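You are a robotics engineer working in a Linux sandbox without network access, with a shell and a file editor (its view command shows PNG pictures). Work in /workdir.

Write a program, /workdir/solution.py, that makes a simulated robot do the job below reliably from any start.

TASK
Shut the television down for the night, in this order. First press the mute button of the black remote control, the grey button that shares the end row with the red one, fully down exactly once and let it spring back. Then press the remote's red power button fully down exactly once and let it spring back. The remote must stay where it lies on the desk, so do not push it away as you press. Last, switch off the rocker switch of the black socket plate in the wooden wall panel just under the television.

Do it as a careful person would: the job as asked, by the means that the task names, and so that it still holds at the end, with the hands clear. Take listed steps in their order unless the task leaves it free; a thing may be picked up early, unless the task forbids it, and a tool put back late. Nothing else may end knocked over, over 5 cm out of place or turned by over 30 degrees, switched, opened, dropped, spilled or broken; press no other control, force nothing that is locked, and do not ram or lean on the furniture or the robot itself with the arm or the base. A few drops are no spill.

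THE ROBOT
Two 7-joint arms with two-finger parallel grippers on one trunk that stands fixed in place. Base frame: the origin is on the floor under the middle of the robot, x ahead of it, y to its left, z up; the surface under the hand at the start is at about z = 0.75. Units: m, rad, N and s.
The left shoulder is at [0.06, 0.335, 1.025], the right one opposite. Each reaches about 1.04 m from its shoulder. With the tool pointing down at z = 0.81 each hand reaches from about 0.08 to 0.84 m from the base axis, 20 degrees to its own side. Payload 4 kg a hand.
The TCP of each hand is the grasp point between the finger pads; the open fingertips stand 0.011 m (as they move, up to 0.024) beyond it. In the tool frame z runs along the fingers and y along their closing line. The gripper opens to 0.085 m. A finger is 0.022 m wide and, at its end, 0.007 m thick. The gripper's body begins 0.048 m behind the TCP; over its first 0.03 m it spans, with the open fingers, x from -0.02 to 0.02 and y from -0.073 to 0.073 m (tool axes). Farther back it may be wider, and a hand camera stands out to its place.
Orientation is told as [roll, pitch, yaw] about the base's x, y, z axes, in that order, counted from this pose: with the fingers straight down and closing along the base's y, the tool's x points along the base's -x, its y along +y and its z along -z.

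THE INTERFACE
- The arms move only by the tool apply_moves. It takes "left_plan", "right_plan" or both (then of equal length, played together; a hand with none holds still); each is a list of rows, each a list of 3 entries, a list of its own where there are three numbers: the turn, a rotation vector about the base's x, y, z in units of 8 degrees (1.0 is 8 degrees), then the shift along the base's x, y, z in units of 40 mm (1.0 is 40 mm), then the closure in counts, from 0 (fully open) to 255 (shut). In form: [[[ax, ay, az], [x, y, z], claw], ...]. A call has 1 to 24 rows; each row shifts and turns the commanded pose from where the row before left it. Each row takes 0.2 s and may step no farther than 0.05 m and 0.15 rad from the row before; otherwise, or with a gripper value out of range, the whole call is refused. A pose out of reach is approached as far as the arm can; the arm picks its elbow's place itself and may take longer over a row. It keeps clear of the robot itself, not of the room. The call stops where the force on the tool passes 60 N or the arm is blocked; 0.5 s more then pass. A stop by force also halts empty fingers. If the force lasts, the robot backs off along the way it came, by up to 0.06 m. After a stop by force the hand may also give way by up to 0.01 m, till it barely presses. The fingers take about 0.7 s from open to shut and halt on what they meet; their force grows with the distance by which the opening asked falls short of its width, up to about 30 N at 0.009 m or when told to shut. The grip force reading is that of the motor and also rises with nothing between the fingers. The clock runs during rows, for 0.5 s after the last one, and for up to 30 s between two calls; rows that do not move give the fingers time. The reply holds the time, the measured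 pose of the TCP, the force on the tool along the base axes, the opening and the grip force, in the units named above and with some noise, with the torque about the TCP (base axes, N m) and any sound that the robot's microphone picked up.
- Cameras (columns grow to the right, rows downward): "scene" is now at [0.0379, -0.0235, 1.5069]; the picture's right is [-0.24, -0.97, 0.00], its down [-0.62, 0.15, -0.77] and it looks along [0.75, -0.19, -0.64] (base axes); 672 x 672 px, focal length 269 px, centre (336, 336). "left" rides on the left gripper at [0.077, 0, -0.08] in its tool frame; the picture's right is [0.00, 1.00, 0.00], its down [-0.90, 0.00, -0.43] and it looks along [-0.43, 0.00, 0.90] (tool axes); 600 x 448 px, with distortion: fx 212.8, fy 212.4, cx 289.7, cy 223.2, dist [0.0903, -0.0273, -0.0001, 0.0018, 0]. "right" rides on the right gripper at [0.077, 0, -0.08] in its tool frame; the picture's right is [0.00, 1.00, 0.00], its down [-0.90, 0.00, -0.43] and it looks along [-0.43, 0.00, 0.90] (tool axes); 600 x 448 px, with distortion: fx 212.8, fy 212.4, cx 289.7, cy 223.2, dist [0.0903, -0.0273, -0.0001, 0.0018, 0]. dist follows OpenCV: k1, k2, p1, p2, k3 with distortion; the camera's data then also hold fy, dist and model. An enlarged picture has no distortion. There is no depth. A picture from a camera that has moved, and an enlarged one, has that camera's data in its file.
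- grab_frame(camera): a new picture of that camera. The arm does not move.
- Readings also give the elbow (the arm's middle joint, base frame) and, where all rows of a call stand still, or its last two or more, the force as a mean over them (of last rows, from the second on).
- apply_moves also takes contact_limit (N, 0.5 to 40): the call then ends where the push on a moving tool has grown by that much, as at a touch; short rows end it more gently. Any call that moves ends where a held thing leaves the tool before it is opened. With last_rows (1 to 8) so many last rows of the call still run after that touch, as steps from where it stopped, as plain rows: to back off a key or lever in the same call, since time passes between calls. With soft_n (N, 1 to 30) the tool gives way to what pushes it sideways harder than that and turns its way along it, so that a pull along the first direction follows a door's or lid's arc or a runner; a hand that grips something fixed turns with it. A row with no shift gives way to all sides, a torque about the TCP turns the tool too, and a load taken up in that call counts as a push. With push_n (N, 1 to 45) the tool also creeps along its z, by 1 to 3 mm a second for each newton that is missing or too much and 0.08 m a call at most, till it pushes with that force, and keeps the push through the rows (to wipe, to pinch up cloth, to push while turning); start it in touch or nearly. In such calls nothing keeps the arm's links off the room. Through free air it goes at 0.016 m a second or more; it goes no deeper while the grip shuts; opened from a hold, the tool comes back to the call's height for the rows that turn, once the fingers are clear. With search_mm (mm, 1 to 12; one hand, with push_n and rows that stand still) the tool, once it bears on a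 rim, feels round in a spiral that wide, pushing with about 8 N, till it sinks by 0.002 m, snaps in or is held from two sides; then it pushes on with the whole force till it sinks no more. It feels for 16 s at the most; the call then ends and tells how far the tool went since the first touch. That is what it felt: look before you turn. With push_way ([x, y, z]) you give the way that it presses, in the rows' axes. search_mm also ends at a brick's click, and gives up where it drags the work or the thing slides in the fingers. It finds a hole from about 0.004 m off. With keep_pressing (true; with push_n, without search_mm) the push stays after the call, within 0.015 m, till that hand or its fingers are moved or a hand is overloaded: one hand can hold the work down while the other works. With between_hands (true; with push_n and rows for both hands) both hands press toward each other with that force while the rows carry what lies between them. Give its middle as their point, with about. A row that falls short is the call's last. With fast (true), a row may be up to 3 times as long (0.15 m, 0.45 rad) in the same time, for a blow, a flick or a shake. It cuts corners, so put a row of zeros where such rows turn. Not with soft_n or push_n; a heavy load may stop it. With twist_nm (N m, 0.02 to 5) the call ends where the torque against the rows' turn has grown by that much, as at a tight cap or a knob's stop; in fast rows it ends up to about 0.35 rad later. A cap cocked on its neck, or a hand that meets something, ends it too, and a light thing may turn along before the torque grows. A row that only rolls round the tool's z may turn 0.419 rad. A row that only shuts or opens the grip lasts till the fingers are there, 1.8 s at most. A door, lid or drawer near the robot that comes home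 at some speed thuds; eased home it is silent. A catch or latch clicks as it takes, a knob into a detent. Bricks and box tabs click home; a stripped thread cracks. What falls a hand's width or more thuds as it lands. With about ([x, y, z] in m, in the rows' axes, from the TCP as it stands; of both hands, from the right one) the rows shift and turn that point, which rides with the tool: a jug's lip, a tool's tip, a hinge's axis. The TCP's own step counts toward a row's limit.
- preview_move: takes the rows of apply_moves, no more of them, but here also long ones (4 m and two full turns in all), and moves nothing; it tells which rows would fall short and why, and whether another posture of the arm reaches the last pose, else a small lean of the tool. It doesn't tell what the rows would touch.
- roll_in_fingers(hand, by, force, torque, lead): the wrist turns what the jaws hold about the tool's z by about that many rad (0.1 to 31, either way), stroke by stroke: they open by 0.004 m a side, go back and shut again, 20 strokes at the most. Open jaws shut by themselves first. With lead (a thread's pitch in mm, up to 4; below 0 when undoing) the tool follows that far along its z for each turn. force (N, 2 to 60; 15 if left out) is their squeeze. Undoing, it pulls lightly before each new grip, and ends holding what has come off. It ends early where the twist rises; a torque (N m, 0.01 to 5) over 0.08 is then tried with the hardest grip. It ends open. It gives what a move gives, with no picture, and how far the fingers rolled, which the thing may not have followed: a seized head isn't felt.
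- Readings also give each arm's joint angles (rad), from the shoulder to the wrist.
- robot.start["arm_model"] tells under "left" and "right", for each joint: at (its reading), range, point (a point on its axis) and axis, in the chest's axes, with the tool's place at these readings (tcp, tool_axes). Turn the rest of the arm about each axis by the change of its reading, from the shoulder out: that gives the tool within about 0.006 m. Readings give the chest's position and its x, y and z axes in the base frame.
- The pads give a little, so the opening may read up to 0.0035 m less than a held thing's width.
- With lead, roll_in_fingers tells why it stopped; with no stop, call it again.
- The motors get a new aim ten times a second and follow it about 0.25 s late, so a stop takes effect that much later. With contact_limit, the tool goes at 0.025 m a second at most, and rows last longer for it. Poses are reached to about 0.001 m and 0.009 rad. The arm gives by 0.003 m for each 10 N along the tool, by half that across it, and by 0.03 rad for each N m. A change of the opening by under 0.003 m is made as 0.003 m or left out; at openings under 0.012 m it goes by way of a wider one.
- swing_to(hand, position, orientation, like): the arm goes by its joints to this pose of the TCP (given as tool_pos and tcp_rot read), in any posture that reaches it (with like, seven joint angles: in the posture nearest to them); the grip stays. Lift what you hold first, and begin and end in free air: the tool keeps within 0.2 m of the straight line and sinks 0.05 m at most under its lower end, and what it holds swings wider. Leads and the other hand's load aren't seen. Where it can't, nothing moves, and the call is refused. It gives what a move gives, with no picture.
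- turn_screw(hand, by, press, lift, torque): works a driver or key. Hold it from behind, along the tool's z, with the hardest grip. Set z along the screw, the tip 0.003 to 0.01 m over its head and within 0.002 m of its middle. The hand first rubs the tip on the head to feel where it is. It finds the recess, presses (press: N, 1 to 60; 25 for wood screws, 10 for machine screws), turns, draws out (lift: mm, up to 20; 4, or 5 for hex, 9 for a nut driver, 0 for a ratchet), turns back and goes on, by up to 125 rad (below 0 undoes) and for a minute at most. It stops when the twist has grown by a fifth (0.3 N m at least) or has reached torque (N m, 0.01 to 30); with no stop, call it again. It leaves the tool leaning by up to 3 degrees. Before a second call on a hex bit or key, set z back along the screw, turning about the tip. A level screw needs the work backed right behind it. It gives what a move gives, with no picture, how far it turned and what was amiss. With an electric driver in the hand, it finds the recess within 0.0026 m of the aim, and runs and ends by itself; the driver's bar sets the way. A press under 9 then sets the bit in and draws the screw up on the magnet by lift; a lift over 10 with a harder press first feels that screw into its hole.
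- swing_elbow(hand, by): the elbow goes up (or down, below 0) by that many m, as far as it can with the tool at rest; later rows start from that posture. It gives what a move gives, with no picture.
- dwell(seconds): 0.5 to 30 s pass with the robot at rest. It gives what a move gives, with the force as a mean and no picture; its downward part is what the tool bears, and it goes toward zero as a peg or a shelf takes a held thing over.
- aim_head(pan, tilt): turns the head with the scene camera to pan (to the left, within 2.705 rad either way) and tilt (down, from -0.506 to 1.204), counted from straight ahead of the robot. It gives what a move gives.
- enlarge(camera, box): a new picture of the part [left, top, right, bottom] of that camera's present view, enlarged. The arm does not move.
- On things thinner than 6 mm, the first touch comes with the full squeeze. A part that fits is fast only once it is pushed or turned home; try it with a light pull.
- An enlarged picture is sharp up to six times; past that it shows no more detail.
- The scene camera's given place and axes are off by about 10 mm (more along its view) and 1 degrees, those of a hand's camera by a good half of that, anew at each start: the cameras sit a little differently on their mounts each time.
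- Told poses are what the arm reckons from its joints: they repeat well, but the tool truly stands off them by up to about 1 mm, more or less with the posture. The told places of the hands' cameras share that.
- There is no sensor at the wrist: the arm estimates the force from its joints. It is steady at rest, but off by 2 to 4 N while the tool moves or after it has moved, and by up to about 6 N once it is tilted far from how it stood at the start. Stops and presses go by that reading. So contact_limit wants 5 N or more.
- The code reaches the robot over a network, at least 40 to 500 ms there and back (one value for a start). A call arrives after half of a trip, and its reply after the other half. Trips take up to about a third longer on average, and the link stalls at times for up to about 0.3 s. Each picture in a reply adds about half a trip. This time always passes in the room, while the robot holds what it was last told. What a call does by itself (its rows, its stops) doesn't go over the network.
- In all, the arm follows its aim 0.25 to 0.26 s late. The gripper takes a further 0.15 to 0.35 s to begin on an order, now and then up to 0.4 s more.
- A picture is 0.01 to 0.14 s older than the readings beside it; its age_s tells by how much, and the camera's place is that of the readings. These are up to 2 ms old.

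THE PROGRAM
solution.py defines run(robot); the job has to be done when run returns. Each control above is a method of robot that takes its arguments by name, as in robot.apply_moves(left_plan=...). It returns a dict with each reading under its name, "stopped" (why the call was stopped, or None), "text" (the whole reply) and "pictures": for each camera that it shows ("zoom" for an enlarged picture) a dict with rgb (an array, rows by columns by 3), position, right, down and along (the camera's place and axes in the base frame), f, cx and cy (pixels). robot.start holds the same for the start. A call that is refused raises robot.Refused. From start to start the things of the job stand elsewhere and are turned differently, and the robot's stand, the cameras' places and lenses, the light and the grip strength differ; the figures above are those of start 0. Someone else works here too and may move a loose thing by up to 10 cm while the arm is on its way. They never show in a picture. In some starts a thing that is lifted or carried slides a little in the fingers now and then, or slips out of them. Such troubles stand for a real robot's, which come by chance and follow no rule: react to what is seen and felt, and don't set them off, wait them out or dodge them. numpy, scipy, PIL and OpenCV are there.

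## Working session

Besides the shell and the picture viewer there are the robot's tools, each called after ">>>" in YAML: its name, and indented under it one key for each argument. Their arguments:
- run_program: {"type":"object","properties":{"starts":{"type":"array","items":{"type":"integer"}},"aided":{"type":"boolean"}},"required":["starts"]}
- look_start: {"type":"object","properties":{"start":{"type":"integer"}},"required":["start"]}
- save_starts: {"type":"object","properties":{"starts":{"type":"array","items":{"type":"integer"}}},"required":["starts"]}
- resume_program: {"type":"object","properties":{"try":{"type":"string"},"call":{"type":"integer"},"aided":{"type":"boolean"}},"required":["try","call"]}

Start 0 reads:
clock: 0.0
left_tool_pos: [0.5251, 0.1407, 0.9583]
left_tcp_rot: [0.0, 0.0, 0.0]
left_ft_force: [0.0, 0.0, 0.0]
left_wrist_torque: [0.0, 0.0, 0.0]
left_width: 0.0853
left_finger_force: 0.0
left_joint angles: [0.068, 0.588, -0.532, 1.422, 0.305, 1.211, 2.508]
left_elbow: [0.2911, 0.321, 1.3759]
right_tool_pos: [0.4831, -0.2481, 1.0156]
right_tcp_rot: [0.002, 0.0, 0.0]
right_ft_force: [0.0, 0.0, 0.0]
right_wrist_torque: [0.0, 0.0, 0.0]
right_width: 0.0853
right_finger_force: 0.0
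right_joint angles: [-0.428, 0.475, -0.937, 1.548, 0.389, 1.318, 2.585]
right_elbow: [0.228, -0.415, 1.4012]
chest position: [-0.0001, -0.0001, 1.0248]
chest axes: [[1.0, 0.0, 0.0], [0.0, 1.0, 0.0], [0.0, 0.0, 1.0]]
head pan, tilt: [-0.244, 0.693]
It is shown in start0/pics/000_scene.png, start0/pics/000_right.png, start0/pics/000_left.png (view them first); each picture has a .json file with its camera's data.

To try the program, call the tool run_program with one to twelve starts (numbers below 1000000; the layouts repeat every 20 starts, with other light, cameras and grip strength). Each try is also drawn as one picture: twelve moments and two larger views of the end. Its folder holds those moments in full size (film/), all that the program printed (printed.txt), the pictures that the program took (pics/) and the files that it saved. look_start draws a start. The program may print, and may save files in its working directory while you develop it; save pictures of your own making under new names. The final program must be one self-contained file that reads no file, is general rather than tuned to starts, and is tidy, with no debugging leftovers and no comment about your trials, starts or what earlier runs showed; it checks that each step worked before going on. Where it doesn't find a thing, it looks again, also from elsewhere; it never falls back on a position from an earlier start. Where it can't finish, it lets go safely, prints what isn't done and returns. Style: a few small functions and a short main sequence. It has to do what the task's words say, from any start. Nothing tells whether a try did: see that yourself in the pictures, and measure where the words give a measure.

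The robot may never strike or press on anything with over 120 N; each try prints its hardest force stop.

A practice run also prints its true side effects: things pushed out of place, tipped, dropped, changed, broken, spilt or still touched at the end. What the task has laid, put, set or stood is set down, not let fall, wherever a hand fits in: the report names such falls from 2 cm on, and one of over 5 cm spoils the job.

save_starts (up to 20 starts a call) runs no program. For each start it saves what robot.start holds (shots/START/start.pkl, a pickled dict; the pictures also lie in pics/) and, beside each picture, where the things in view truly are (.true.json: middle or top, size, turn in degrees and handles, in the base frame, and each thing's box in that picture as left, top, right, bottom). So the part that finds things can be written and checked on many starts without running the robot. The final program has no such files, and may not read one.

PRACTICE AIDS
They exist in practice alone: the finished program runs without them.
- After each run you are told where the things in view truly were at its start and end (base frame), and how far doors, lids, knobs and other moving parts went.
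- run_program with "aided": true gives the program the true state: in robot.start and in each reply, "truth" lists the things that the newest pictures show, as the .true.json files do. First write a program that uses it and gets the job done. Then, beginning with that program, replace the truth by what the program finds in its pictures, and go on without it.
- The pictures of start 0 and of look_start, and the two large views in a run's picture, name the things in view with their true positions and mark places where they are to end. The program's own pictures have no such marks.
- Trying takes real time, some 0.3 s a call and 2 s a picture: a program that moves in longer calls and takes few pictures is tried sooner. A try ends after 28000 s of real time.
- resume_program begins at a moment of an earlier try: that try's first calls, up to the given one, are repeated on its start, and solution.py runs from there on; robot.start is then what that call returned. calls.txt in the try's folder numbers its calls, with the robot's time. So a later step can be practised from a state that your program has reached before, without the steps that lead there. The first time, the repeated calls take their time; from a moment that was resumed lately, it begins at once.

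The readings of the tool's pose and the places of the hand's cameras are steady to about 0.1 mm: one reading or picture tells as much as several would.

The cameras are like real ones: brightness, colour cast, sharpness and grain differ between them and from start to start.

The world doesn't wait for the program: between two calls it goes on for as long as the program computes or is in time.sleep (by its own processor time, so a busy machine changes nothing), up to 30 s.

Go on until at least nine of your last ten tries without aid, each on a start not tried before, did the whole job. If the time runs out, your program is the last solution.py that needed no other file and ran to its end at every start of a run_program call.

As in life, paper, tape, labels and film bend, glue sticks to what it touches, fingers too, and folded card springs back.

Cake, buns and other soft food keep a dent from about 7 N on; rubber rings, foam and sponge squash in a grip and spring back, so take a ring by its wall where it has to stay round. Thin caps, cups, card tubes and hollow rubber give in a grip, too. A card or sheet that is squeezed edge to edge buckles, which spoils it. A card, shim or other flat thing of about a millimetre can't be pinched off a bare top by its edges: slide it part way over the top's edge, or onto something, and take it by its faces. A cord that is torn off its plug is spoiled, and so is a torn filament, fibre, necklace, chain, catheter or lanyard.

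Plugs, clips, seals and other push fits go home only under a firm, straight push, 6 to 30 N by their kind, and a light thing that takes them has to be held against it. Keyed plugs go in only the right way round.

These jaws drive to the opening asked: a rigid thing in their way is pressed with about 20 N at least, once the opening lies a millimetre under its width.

```bash
cd /workdir; ls -laR . | head -50; cat start0/pics/*.json; nproc; free -g; python3 -c "import numpy, scipy, cv2, PIL; print(numpy.__version__, scipy.__version__, cv2.__version__, PIL.__version__)"; pip list 2>/dev/null
```

```text
.:
total 16
drwxr-xr-x  4 agent agent 4096 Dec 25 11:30 .
drwxr-xr-x 22 root  root  4096 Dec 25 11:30 ..
drwxr-xr-x  2 agent agent 4096 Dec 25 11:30 pics
drwxr-xr-x  3 agent agent 4096 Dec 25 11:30 start0

./pics:
total 8
drwxr-xr-x 2 agent agent 4096 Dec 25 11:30 .
drwxr-xr-x 4 agent agent 4096 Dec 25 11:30 ..

./start0:
total 12
drwxr-xr-x 3 agent agent 4096 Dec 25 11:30 .
drwxr-xr-x 4 agent agent 4096 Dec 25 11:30 ..
drwxr-xr-x 2 agent agent 4096 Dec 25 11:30 pics

./start0/pics:
total 1308
drwxr-xr-x 2 agent agent   4096 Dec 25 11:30 .
drwxr-xr-x 3 agent agent   4096 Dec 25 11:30 ..
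-rw-r--r-- 1 agent agent    265 Jan  1  1970 000_left.json
-rw-r--r-- 1 agent agent 325506 Jan  1  1970 000_left.png
-rw-r--r-- 1 agent agent    275 Jan  1  1970 000_right.json
-rw-r--r-- 1 agent agent 309393 Jan  1  1970 000_right.png
-rw-r--r-- 1 agent agent    197 Jan  1  1970 000_scene.json
-rw-r--r-- 1 agent agent 676698 Jan  1  1970 000_scene.png
{"position": [0.4485, 0.141, 1.0386], "right": [-0.0, 1.0, 0.0002], "down": [0.9023, 0.0, 0.431], "along": [0.431, 0.0002, -0.9023], "f": 212.8, "cx": 289.7, "cy": 223.2, "fy": 212.4, "dist": [0.0903, -0.0273, -0.0001, 0.0018, 0], "model": "radial", "age_s": 0.086}{"position": [0.4058, -0.2478, 1.0955], "right": [0.0002, 1.0, 0.0017], "down": [0.9029, -0.0009, 0.4299], "along": [0.4299, 0.0015, -0.9029], "f": 212.8, "cx": 289.7, "cy": 223.2, "fy": 212.4, "dist": [0.0903, -0.0273, -0.0001, 0.0018, 0], "model": "radial", "age_s": 0.092}{"position": [0.0379, -0.0235, 1.5069], "right": [-0.2424, -0.9702, 0.0], "down": [-0.6199, 0.1549, -0.7692], "along": [0.7463, -0.1865, -0.639], "f": 269.4, "cx": 336.0, "cy": 336.0, "age_s": 0.1}2
               total        used        free      shared  buff/cache   available
Mem:               3           0           3           0           0           3
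Swap:              0           0           0
2.3.5 1.16.1 4.12.0 12.3.0
```

View /workdir/start0/pics/000_scene.png

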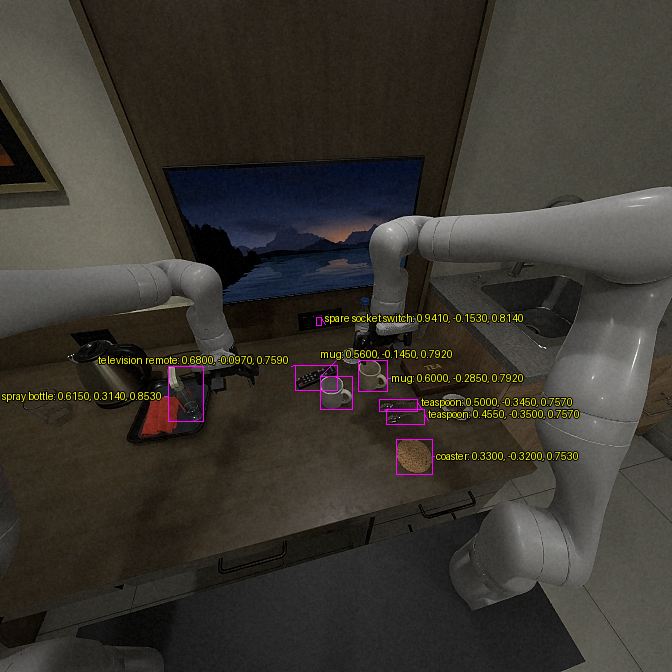

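View /workdir/start0/pics/000_right.png

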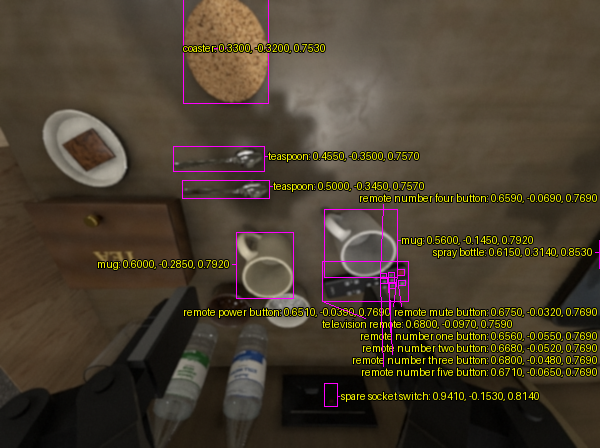

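View /workdir/start0/pics/000_left.png

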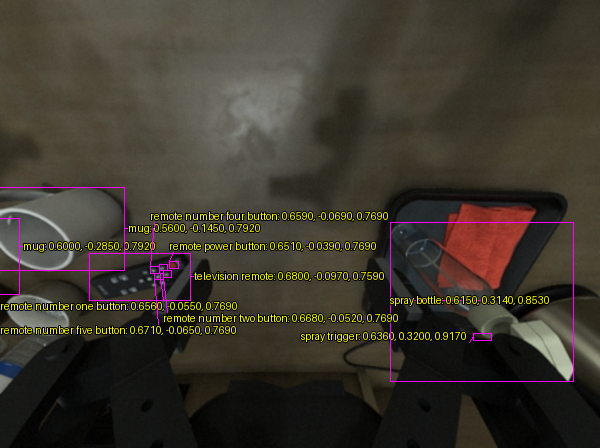

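>>> save_starts:
  starts: [0,1,2,3,4,5,6,7,8,9,10,11,12,13,14,15,16,17,18,19]

```text
shots/0: start.pkl, pics/000_scene.true.json, pics/000_right.true.json, pics/000_left.true.json
shots/1: start.pkl, pics/000_scene.true.json, pics/000_right.true.json, pics/000_left.true.json
shots/2: start.pkl, pics/000_scene.true.json, pics/000_right.true.json, pics/000_left.true.json
shots/3: start.pkl, pics/000_scene.true.json, pics/000_right.true.json, pics/000_left.true.json
shots/4: start.pkl, pics/000_scene.true.json, pics/000_right.true.json, pics/000_left.true.json
shots/5: start.pkl, pics/000_scene.true.json, pics/000_right.true.json, pics/000_left.true.json
shots/6: start.pkl, pics/000_scene.true.json, pics/000_right.true.json, pics/000_left.true.json
shots/7: start.pkl, pics/000_scene.true.json, pics/000_right.true.json, pics/000_left.true.json
shots/8: start.pkl, pics/000_scene.true.json, pics/000_right.true.json, pics/000_left.true.json
shots/9: start.pkl, pics/000_scene.true.json, pics/000_right.true.json, pics/000_left.true.json
shots/10: start.pkl, pics/000_scene.true.json, pics/000_right.true.json, pics/000_left.true.json
shots/11: start.pkl, pics/000_scene.true.json, pics/000_right.true.json, pics/000_left.true.json
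shots/12: start.pkl, pics/000_scene.true.json, pics/000_right.true.json, pics/000_left.true.json
shots/13: start.pkl, pics/000_scene.true.json, pics/000_right.true.json, pics/000_left.true.json
shots/14: start.pkl, pics/000_scene.true.json, pics/000_right.true.json, pics/000_left.true.json
shots/15: start.pkl, pics/000_scene.true.json, pics/000_right.true.json, pics/000_left.true.json
shots/16: start.pkl, pics/000_scene.true.json, pics/000_right.true.json, pics/000_left.true.json
shots/17: start.pkl, pics/000_scene.true.json, pics/000_right.true.json, pics/000_left.true.json
shots/18: start.pkl, pics/000_scene.true.json, pics/000_right.true.json, pics/000_left.true.json
shots/19: start.pkl, pics/000_scene.true.json, pics/000_right.true.json, pics/000_left.true.json
```

```bash
cd /workdir; ls shots/0 shots/0/pics; for c in scene left right; do cat shots/0/pics/000_$c.true.json; echo; done; python3 -c "
import pickle
s=pickle.load(open('shots/0/start.pkl','rb'))
for k,v in s.items():
    if k=='pictures':
        for c,p in v.items(): print(c,{a:(b if a!='rgb' else b.shape) for a,b in p.items()})
    else: print(k,repr(v))
"
```

```text
shots/0:
pics
start.pkl

shots/0/pics:
000_left.json
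000_left.png
000_left.true.json
000_right.json
000_right.png
000_right.true.json
000_scene.json
000_scene.png
000_scene.true.json
{"time_s": 0.0, "things": [{"name": "remote mute button", "centre": [0.675, -0.032, 0.769], "handles": [[0.675, -0.032, 0.771]], "moves": "slides", "axis": [0.0, 0.0, -1.0], "now": -0.0, "shut_open": [0.0, 0.002]}, {"name": "remote power button", "centre": [0.651, -0.039, 0.769], "handles": [[0.651, -0.039, 0.771]], "moves": "slides", "axis": [0.0, 0.0, -1.0], "now": -0.0, "shut_open": [0.0, 0.002]}, {"name": "spare socket switch", "centre": [0.941, -0.153, 0.814], "handles": [[0.938, -0.153, 0.8]], "moves": "turns", "axis": [0.0, -1.0, 0.0], "pivot": [0.941, -0.153, 0.814], "now": 14.0, "shut_open": [0.0, 14.0], "box": [316, 317, 321, 325]}, {"name": "television remote", "centre": [0.68, -0.097, 0.759], "size": [0.044, 0.155, 0.018], "yaw": 16.0, "tilt": 0, "foot_top_z": [0.75, 0.768], "box": [295, 365, 337, 390]}, {"name": "spray trigger", "centre": [0.636, 0.32, 0.917], "handles": [[0.642, 0.321, 0.908]], "moves": "turns", "axis": [-0.26, 0.97, 0.0], "pivot": [0.632, 0.319, 0.935], "now": -0.0, "shut_open": [0.0, 20.0]}, {"name": "spray bottle", "centre": [0.615, 0.314, 0.853], "size": [0.067, 0.043, 0.199], "yaw": -165.0, "tilt": 0, "foot_top_z": [0.754, 0.953], "box": [168, 366, 203, 421]}, {"name": "mug", "centre": [0.6, -0.285, 0.792], "size": [0.108, 0.074, 0.085], "yaw": -140.0, "tilt": 0, "foot_top_z": [0.75, 0.835], "handles": [[0.562, -0.317, 0.8]], "box": [358, 360, 387, 391]}, {"name": "mug", "centre": [0.56, -0.145, 0.792], "size": [0.108, 0.074, 0.085], "yaw": -125.0, "tilt": 0, "foot_top_z": [0.75, 0.835], "handles": [[0.532, -0.186, 0.8]], "box": [320, 376, 352, 409]}, {"name": "teaspoon", "centre": [0.5, -0.345, 0.757], "size":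 [0.14, 0.029, 0.014], "yaw": 94.0, "tilt": 0, "foot_top_z": [0.75, 0.764], "handles": [[0.501, -0.364, 0.757]], "box": [379, 399, 417, 411]}, {"name": "teaspoon", "centre": [0.455, -0.35, 0.757], "size": [0.14, 0.029, 0.014], "yaw": 98.0, "tilt": 0, "foot_top_z": [0.75, 0.764], "handles": [[0.458, -0.369, 0.757]], "box": [386, 409, 424, 424]}, {"name": "remote number one button", "centre": [0.656, -0.055, 0.769], "handles": [[0.656, -0.055, 0.771]], "moves": "slides", "axis": [0.0, 0.0, -1.0], "now": -0.0, "shut_open": [0.0, 0.002]}, {"name": "remote number two button", "centre": [0.668, -0.052, 0.769], "handles": [[0.668, -0.052, 0.771]], "moves": "slides", "axis": [0.0, 0.0, -1.0], "now": -0.0, "shut_open": [0.0, 0.002]}, {"name": "remote number three button", "centre": [0.68, -0.048, 0.769], "handles": [[0.68, -0.048, 0.771]], "moves": "slides", "axis": [0.0, 0.0, -1.0], "now": -0.0, "shut_open": [0.0, 0.002]}, {"name": "coaster", "centre": [0.33, -0.32, 0.753], "size": [0.1, 0.1, 0.006], "yaw": -78.0, "tilt": 0, "foot_top_z": [0.75, 0.756], "box": [396, 439, 432, 474]}, {"name": "remote number four button", "centre": [0.659, -0.069, 0.769], "handles": [[0.659, -0.069, 0.771]], "moves": "slides", "axis": [0.0, 0.0, -1.0], "now": -0.0, "shut_open": [0.0, 0.002]}, {"name": "remote number five button", "centre": [0.671, -0.065, 0.769], "handles": [[0.671, -0.065, 0.771]], "moves": "slides", "axis": [0.0, 0.0, -1.0], "now": -0.0, "shut_open": [0.0, 0.002]}]}
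{"time_s": 0.0, "things": [{"name": "remote mute button", "centre": [0.675, -0.032, 0.769], "handles": [[0.675, -0.032, 0.771]], "moves": "slides", "axis": [0.0, 0.0, -1.0], "now": -0.0, "shut_open": [0.0, 0.002]}, {"name": "remote power button", "centre": [0.651, -0.039, 0.769], "handles": [[0.651, -0.039, 0.771]], "moves": "slides", "axis": [0.0, 0.0, -1.0], "now": -0.0, "shut_open": [0.0, 0.002], "box": [169, 261, 178, 268]}, {"name": "spare socket switch", "centre": [0.941, -0.153, 0.814], "handles": [[0.938, -0.153, 0.8]], "moves": "turns", "axis": [0.0, -1.0, 0.0], "pivot": [0.941, -0.153, 0.814], "now": 14.0, "shut_open": [0.0, 14.0]}, {"name": "television remote", "centre": [0.68, -0.097, 0.759], "size": [0.044, 0.155, 0.018], "yaw": 16.0, "tilt": 0, "foot_top_z": [0.75, 0.768], "box": [89, 253, 190, 300]}, {"name": "spray trigger", "centre": [0.636, 0.32, 0.917], "handles": [[0.642, 0.321, 0.908]], "moves": "turns", "axis": [-0.26, 0.97, 0.0], "pivot": [0.632, 0.319, 0.935], "now": -0.0, "shut_open": [0.0, 20.0], "box": [473, 333, 491, 340]}, {"name": "spray bottle", "centre": [0.615, 0.314, 0.853], "size": [0.067, 0.043, 0.199], "yaw": -165.0, "tilt": 0, "foot_top_z": [0.754, 0.953], "box": [390, 222, 573, 381]}, {"name": "mug", "centre": [0.6, -0.285, 0.792], "size": [0.108, 0.074, 0.085], "yaw": -140.0, "tilt": 0, "foot_top_z": [0.75, 0.835], "handles": [[0.562, -0.317, 0.8]], "box": [-33, 218, 19, 294]}, {"name": "mug", "centre": [0.56, -0.145, 0.792], "size": [0.108, 0.074, 0.085], "yaw": -125.0, "tilt": 0, "foot_top_z": [0.75, 0.835], "handles": [[0.532, -0.186, 0.8]], "box": [-19, 187, 124, 270]}, {"name": "teaspoon", "centre": [0.5, -0.345, 0.757], "size": [0.14, 0.029, 0.014], "yaw": 94.0, "tilt": 0, "foot_top_z": [0.75, 0.764], "handles": [[0.501, -0.364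, 0.757]]}, {"name": "teaspoon", "centre": [0.455, -0.35, 0.757], "size": [0.14, 0.029, 0.014], "yaw": 98.0, "tilt": 0, "foot_top_z": [0.75, 0.764], "handles": [[0.458, -0.369, 0.757]]}, {"name": "remote number one button", "centre": [0.656, -0.055, 0.769], "handles": [[0.656, -0.055, 0.771]], "moves": "slides", "axis": [0.0, 0.0, -1.0], "now": -0.0, "shut_open": [0.0, 0.002], "box": [159, 264, 167, 270]}, {"name": "remote number two button", "centre": [0.668, -0.052, 0.769], "handles": [[0.668, -0.052, 0.771]], "moves": "slides", "axis": [0.0, 0.0, -1.0], "now": -0.0, "shut_open": [0.0, 0.002], "box": [163, 270, 171, 277]}, {"name": "remote number three button", "centre": [0.68, -0.048, 0.769], "handles": [[0.68, -0.048, 0.771]], "moves": "slides", "axis": [0.0, 0.0, -1.0], "now": -0.0, "shut_open": [0.0, 0.002]}, {"name": "coaster", "centre": [0.33, -0.32, 0.753], "size": [0.1, 0.1, 0.006], "yaw": -78.0, "tilt": 0, "foot_top_z": [0.75, 0.756]}, {"name": "remote number four button", "centre": [0.659, -0.069, 0.769], "handles": [[0.659, -0.069, 0.771]], "moves": "slides", "axis": [0.0, 0.0, -1.0], "now": -0.0, "shut_open": [0.0, 0.002], "box": [150, 266, 159, 273]}, {"name": "remote number five button", "centre": [0.671, -0.065, 0.769], "handles": [[0.671, -0.065, 0.771]], "moves": "slides", "axis": [0.0, 0.0, -1.0], "now": -0.0, "shut_open": [0.0, 0.002], "box": [154, 273, 163, 279]}]}
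{"time_s": 0.0, "things": [{"name": "remote mute button", "centre": [0.675, -0.032, 0.769], "handles": [[0.675, -0.032, 0.771]], "moves": "slides", "axis": [0.0, 0.0, -1.0], "now": -0.0, "shut_open": [0.0, 0.002], "box": [398, 280, 405, 285]}, {"name": "remote power button", "centre": [0.651, -0.039, 0.769], "handles": [[0.651, -0.039, 0.771]], "moves": "slides", "axis": [0.0, 0.0, -1.0], "now": -0.0, "shut_open": [0.0, 0.002], "box": [397, 269, 404, 275]}, {"name": "spare socket switch", "centre": [0.941, -0.153, 0.814], "handles": [[0.938, -0.153, 0.8]], "moves": "turns", "axis": [0.0, -1.0, 0.0], "pivot": [0.941, -0.153, 0.814], "now": 14.0, "shut_open": [0.0, 14.0], "box": [324, 383, 337, 406]}, {"name": "television remote", "centre": [0.68, -0.097, 0.759], "size": [0.044, 0.155, 0.018], "yaw": 16.0, "tilt": 0, "foot_top_z": [0.75, 0.768], "box": [322, 261, 408, 301]}, {"name": "spray trigger", "centre": [0.636, 0.32, 0.917], "handles": [[0.642, 0.321, 0.908]], "moves": "turns", "axis": [-0.26, 0.97, 0.0], "pivot": [0.632, 0.319, 0.935], "now": -0.0, "shut_open": [0.0, 20.0]}, {"name": "spray bottle", "centre": [0.615, 0.314, 0.853], "size": [0.067, 0.043, 0.199], "yaw": -165.0, "tilt": 0, "foot_top_z": [0.754, 0.953], "box": [599, 240, 617, 268]}, {"name": "mug", "centre": [0.6, -0.285, 0.792], "size": [0.108, 0.074, 0.085], "yaw": -140.0, "tilt": 0, "foot_top_z": [0.75, 0.835], "handles": [[0.562, -0.317, 0.8]], "box": [236, 232, 293, 298]}, {"name": "mug", "centre": [0.56, -0.145, 0.792], "size": [0.108, 0.074, 0.085], "yaw": -125.0, "tilt": 0, "foot_top_z": [0.75, 0.835], "handles": [[0.532, -0.186, 0.8]], "box": [324, 209, 397, 277]}, {"name": "teaspoon", "centre": [0.5, -0.345, 0.757], "size": [0.14, 0.029, 0.014], "yaw": 94.0, "tilt": 0, "foot_top_z": [0.75, 0.764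], "handles": [[0.501, -0.364, 0.757]], "box": [182, 180, 269, 198]}, {"name": "teaspoon", "centre": [0.455, -0.35, 0.757], "size": [0.14, 0.029, 0.014], "yaw": 98.0, "tilt": 0, "foot_top_z": [0.75, 0.764], "handles": [[0.458, -0.369, 0.757]], "box": [173, 146, 264, 171]}, {"name": "remote number one button", "centre": [0.656, -0.055, 0.769], "handles": [[0.656, -0.055, 0.771]], "moves": "slides", "axis": [0.0, 0.0, -1.0], "now": -0.0, "shut_open": [0.0, 0.002], "box": [388, 272, 394, 277]}, {"name": "remote number two button", "centre": [0.668, -0.052, 0.769], "handles": [[0.668, -0.052, 0.771]], "moves": "slides", "axis": [0.0, 0.0, -1.0], "now": -0.0, "shut_open": [0.0, 0.002], "box": [388, 277, 394, 283]}, {"name": "remote number three button", "centre": [0.68, -0.048, 0.769], "handles": [[0.68, -0.048, 0.771]], "moves": "slides", "axis": [0.0, 0.0, -1.0], "now": -0.0, "shut_open": [0.0, 0.002], "box": [389, 282, 395, 288]}, {"name": "coaster", "centre": [0.33, -0.32, 0.753], "size": [0.1, 0.1, 0.006], "yaw": -78.0, "tilt": 0, "foot_top_z": [0.75, 0.756], "box": [183, -5, 268, 103]}, {"name": "remote number four button", "centre": [0.659, -0.069, 0.769], "handles": [[0.659, -0.069, 0.771]], "moves": "slides", "axis": [0.0, 0.0, -1.0], "now": -0.0, "shut_open": [0.0, 0.002], "box": [380, 273, 386, 278]}, {"name": "remote number five button", "centre": [0.671, -0.065, 0.769], "handles": [[0.671, -0.065, 0.771]], "moves": "slides", "axis": [0.0, 0.0, -1.0], "now": -0.0, "shut_open": [0.0, 0.002], "box": [380, 278, 387, 283]}]}
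stopped None
text 'clock: 0.0\nleft_tool_pos: [0.5251, 0.1407, 0.9583]\nleft_tcp_rot: [0.0, 0.0, 0.0]\nleft_ft_force: [0.0, 0.0, 0.0]\nleft_wrist_torque: [0.0, 0.0, 0.0]\nleft_width: 0.0853\nleft_finger_force: 0.0\nleft_joint angles: [0.068, 0.588, -0.532, 1.422, 0.305, 1.211, 2.508]\nleft_elbow: [0.2911, 0.321, 1.3759]\nright_tool_pos: [0.4831, -0.2481, 1.0156]\nright_tcp_rot: [0.002, 0.0, 0.0]\nright_ft_force: [0.0, 0.0, 0.0]\nright_wrist_torque: [0.0, 0.0, 0.0]\nright_width: 0.0853\nright_finger_force: 0.0\nright_joint angles: [-0.428, 0.475, -0.937, 1.548, 0.389, 1.318, 2.585]\nright_elbow: [0.228, -0.415, 1.4012]\nchest position: [-0.0001, -0.0001, 1.0248]\nchest axes: [[1.0, 0.0, 0.0], [0.0, 1.0, 0.0], [0.0, 0.0, 1.0]]\nhead pan, tilt: [-0.244, 0.693]'
clock 0.0
left_tool_pos [0.5251, 0.1407, 0.9583]
left_tcp_rot [0.0, 0.0, 0.0]
left_ft_force [0.0, 0.0, 0.0]
left_wrist_torque [0.0, 0.0, 0.0]
left_width 0.0853
left_finger_force 0.0
left_joint angles [0.068, 0.588, -0.532, 1.422, 0.305, 1.211, 2.508]
left_elbow [0.2911, 0.321, 1.3759]
right_tool_pos [0.4831, -0.2481, 1.0156]
right_tcp_rot [0.002, 0.0, 0.0]
right_ft_force [0.0, 0.0, 0.0]
right_wrist_torque [0.0, 0.0, 0.0]
right_width 0.0853
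right_finger_force 0.0
right_joint angles [-0.428, 0.475, -0.937, 1.548, 0.389, 1.318, 2.585]
right_elbow [0.228, -0.415, 1.4012]
chest position [-0.0001, -0.0001, 1.0248]
chest axes [[1.0, 0.0, 0.0], [0.0, 1.0, 0.0], [0.0, 0.0, 1.0]]
head pan, tilt [-0.244, 0.693]
scene {'position': array([ 0.0379, -0.0235,  1.5069]), 'right': array([-0.2424, -0.9702,  0.    ]), 'down': array([-0.6199,  0.1549, -0.7692]), 'along': array([ 0.7463, -0.1865, -0.639 ]), 'f': 269.4, 'cx': 336.0, 'cy': 336.0, 'age_s': 0.1, 'rgb': (672, 672, 3)}
right {'position': array([ 0.4058, -0.2478,  1.0955]), 'right': array([2.0e-04, 1.0e+00, 1.7e-03]), 'down': array([ 9.029e-01, -9.000e-04,  4.299e-01]), 'along': array([ 0.4299,  0.0015, -0.9029]), 'f': 212.8, 'cx': 289.7, 'cy': 223.2, 'fy': 212.4, 'dist': array([ 0.0903, -0.0273, -0.0001,  0.0018,  0.    ]), 'model': 'radial', 'age_s': 0.092, 'rgb': (448, 600, 3)}
left {'position': array([0.4485, 0.141 , 1.0386]), 'right': array([-0.e+00,  1.e+00,  2.e-04]), 'down': array([0.9023, 0.    , 0.431 ]), 'along': array([ 4.310e-01,  2.000e-04, -9.023e-01]), 'f': 212.8, 'cx': 289.7, 'cy': 223.2, 'fy': 212.4, 'dist': array([ 0.0903, -0.0273, -0.0001,  0.0018,  0.    ]), 'model': 'radial', 'age_s': 0.086, 'rgb': (448, 600, 3)}
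arm_model {'left': {'at': [0.06807, 0.58887, -0.53163, 1.42332, 0.30561, 1.21108, 2.50786], 'range': [[-3.05433, 3.05433], [-2.19911, 2.19911], [-3.05433, 3.05433], [0.03491, 2.53073], [-3.05433, 3.05433], [-2.04204, 2.04204], [-3.05433, 3.05433]], 'point': [[0.06, 0.33, -0.1284], [0.0604, 0.3354, 0.0], [0.1774, 0.3338, 0.1749], [0.2909, 0.3205, 0.3517], [0.4451, 0.1997, 0.2803], [0.525, 0.1409, 0.243], [0.525, 0.1407, 0.0756]], 'axis': [[0.0, 0.0, -1.0], [0.068, 0.9977, 0.0], [0.5541, -0.0378, 0.8316], [0.4792, 0.8313, -0.2816], [0.7547, -0.5541, -0.3513], [0.5918, 0.8061, 0.0001], [0.0007, -0.0004, -1.0]], 'slides': [False, False, False, False, False, False, False], 'tcp': [0.5251, 0.1406, -0.0665], 'tool_axes': [[-1.0, -0.0004, -0.0007], [-0.0004, 1.0, -0.0004], [0.0007, -0.0004, -1.0]]}, 'right': {'at': [-0.42691, 0.4749, -0.93777, 1.54828, 0.38921, 1.31737, 2.58553], 'range': [[-3.05433, 3.05433], [-2.19911, 2.19911], [-3.05433, 3.05433], [0.03491, 2.53073], [-3.05433, 3.05433], [-2.04204, 2.04204], [-3.05433, 3.05433]], 'point': [[0.06, -0.33, -0.1284], [0.0578, -0.3349, 0.0], [0.1427, -0.3805, 0.1871], [0.2277, -0.415, 0.3765], [0.3964, -0.3031, 0.3267], [0.4834, -0.2487, 0.3002], [0.4832, -0.2484, 0.1327]], 'axis': [[0.0, 0.0, 1.0], [0.414, 0.9103, 0.0], [-0.4163, 0.1893, -0.8893], [-0.4077, 0.8354, 0.3687], [-0.8219, -0.5116, 0.2504], [-0.5281, 0.8492, 0.0014], [0.0004, -0.0014, 1.0]], 'slides': [False, False, False, False, False, False, False], 'tcp': [0.4831, -0.2481, -0.0093], 'tool_axes': [[-1.0, -0.0004, 0.0004], [-0.0004, 1.0, 0.0014], [-0.0004, 0.0014, -1.0]]}}
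```

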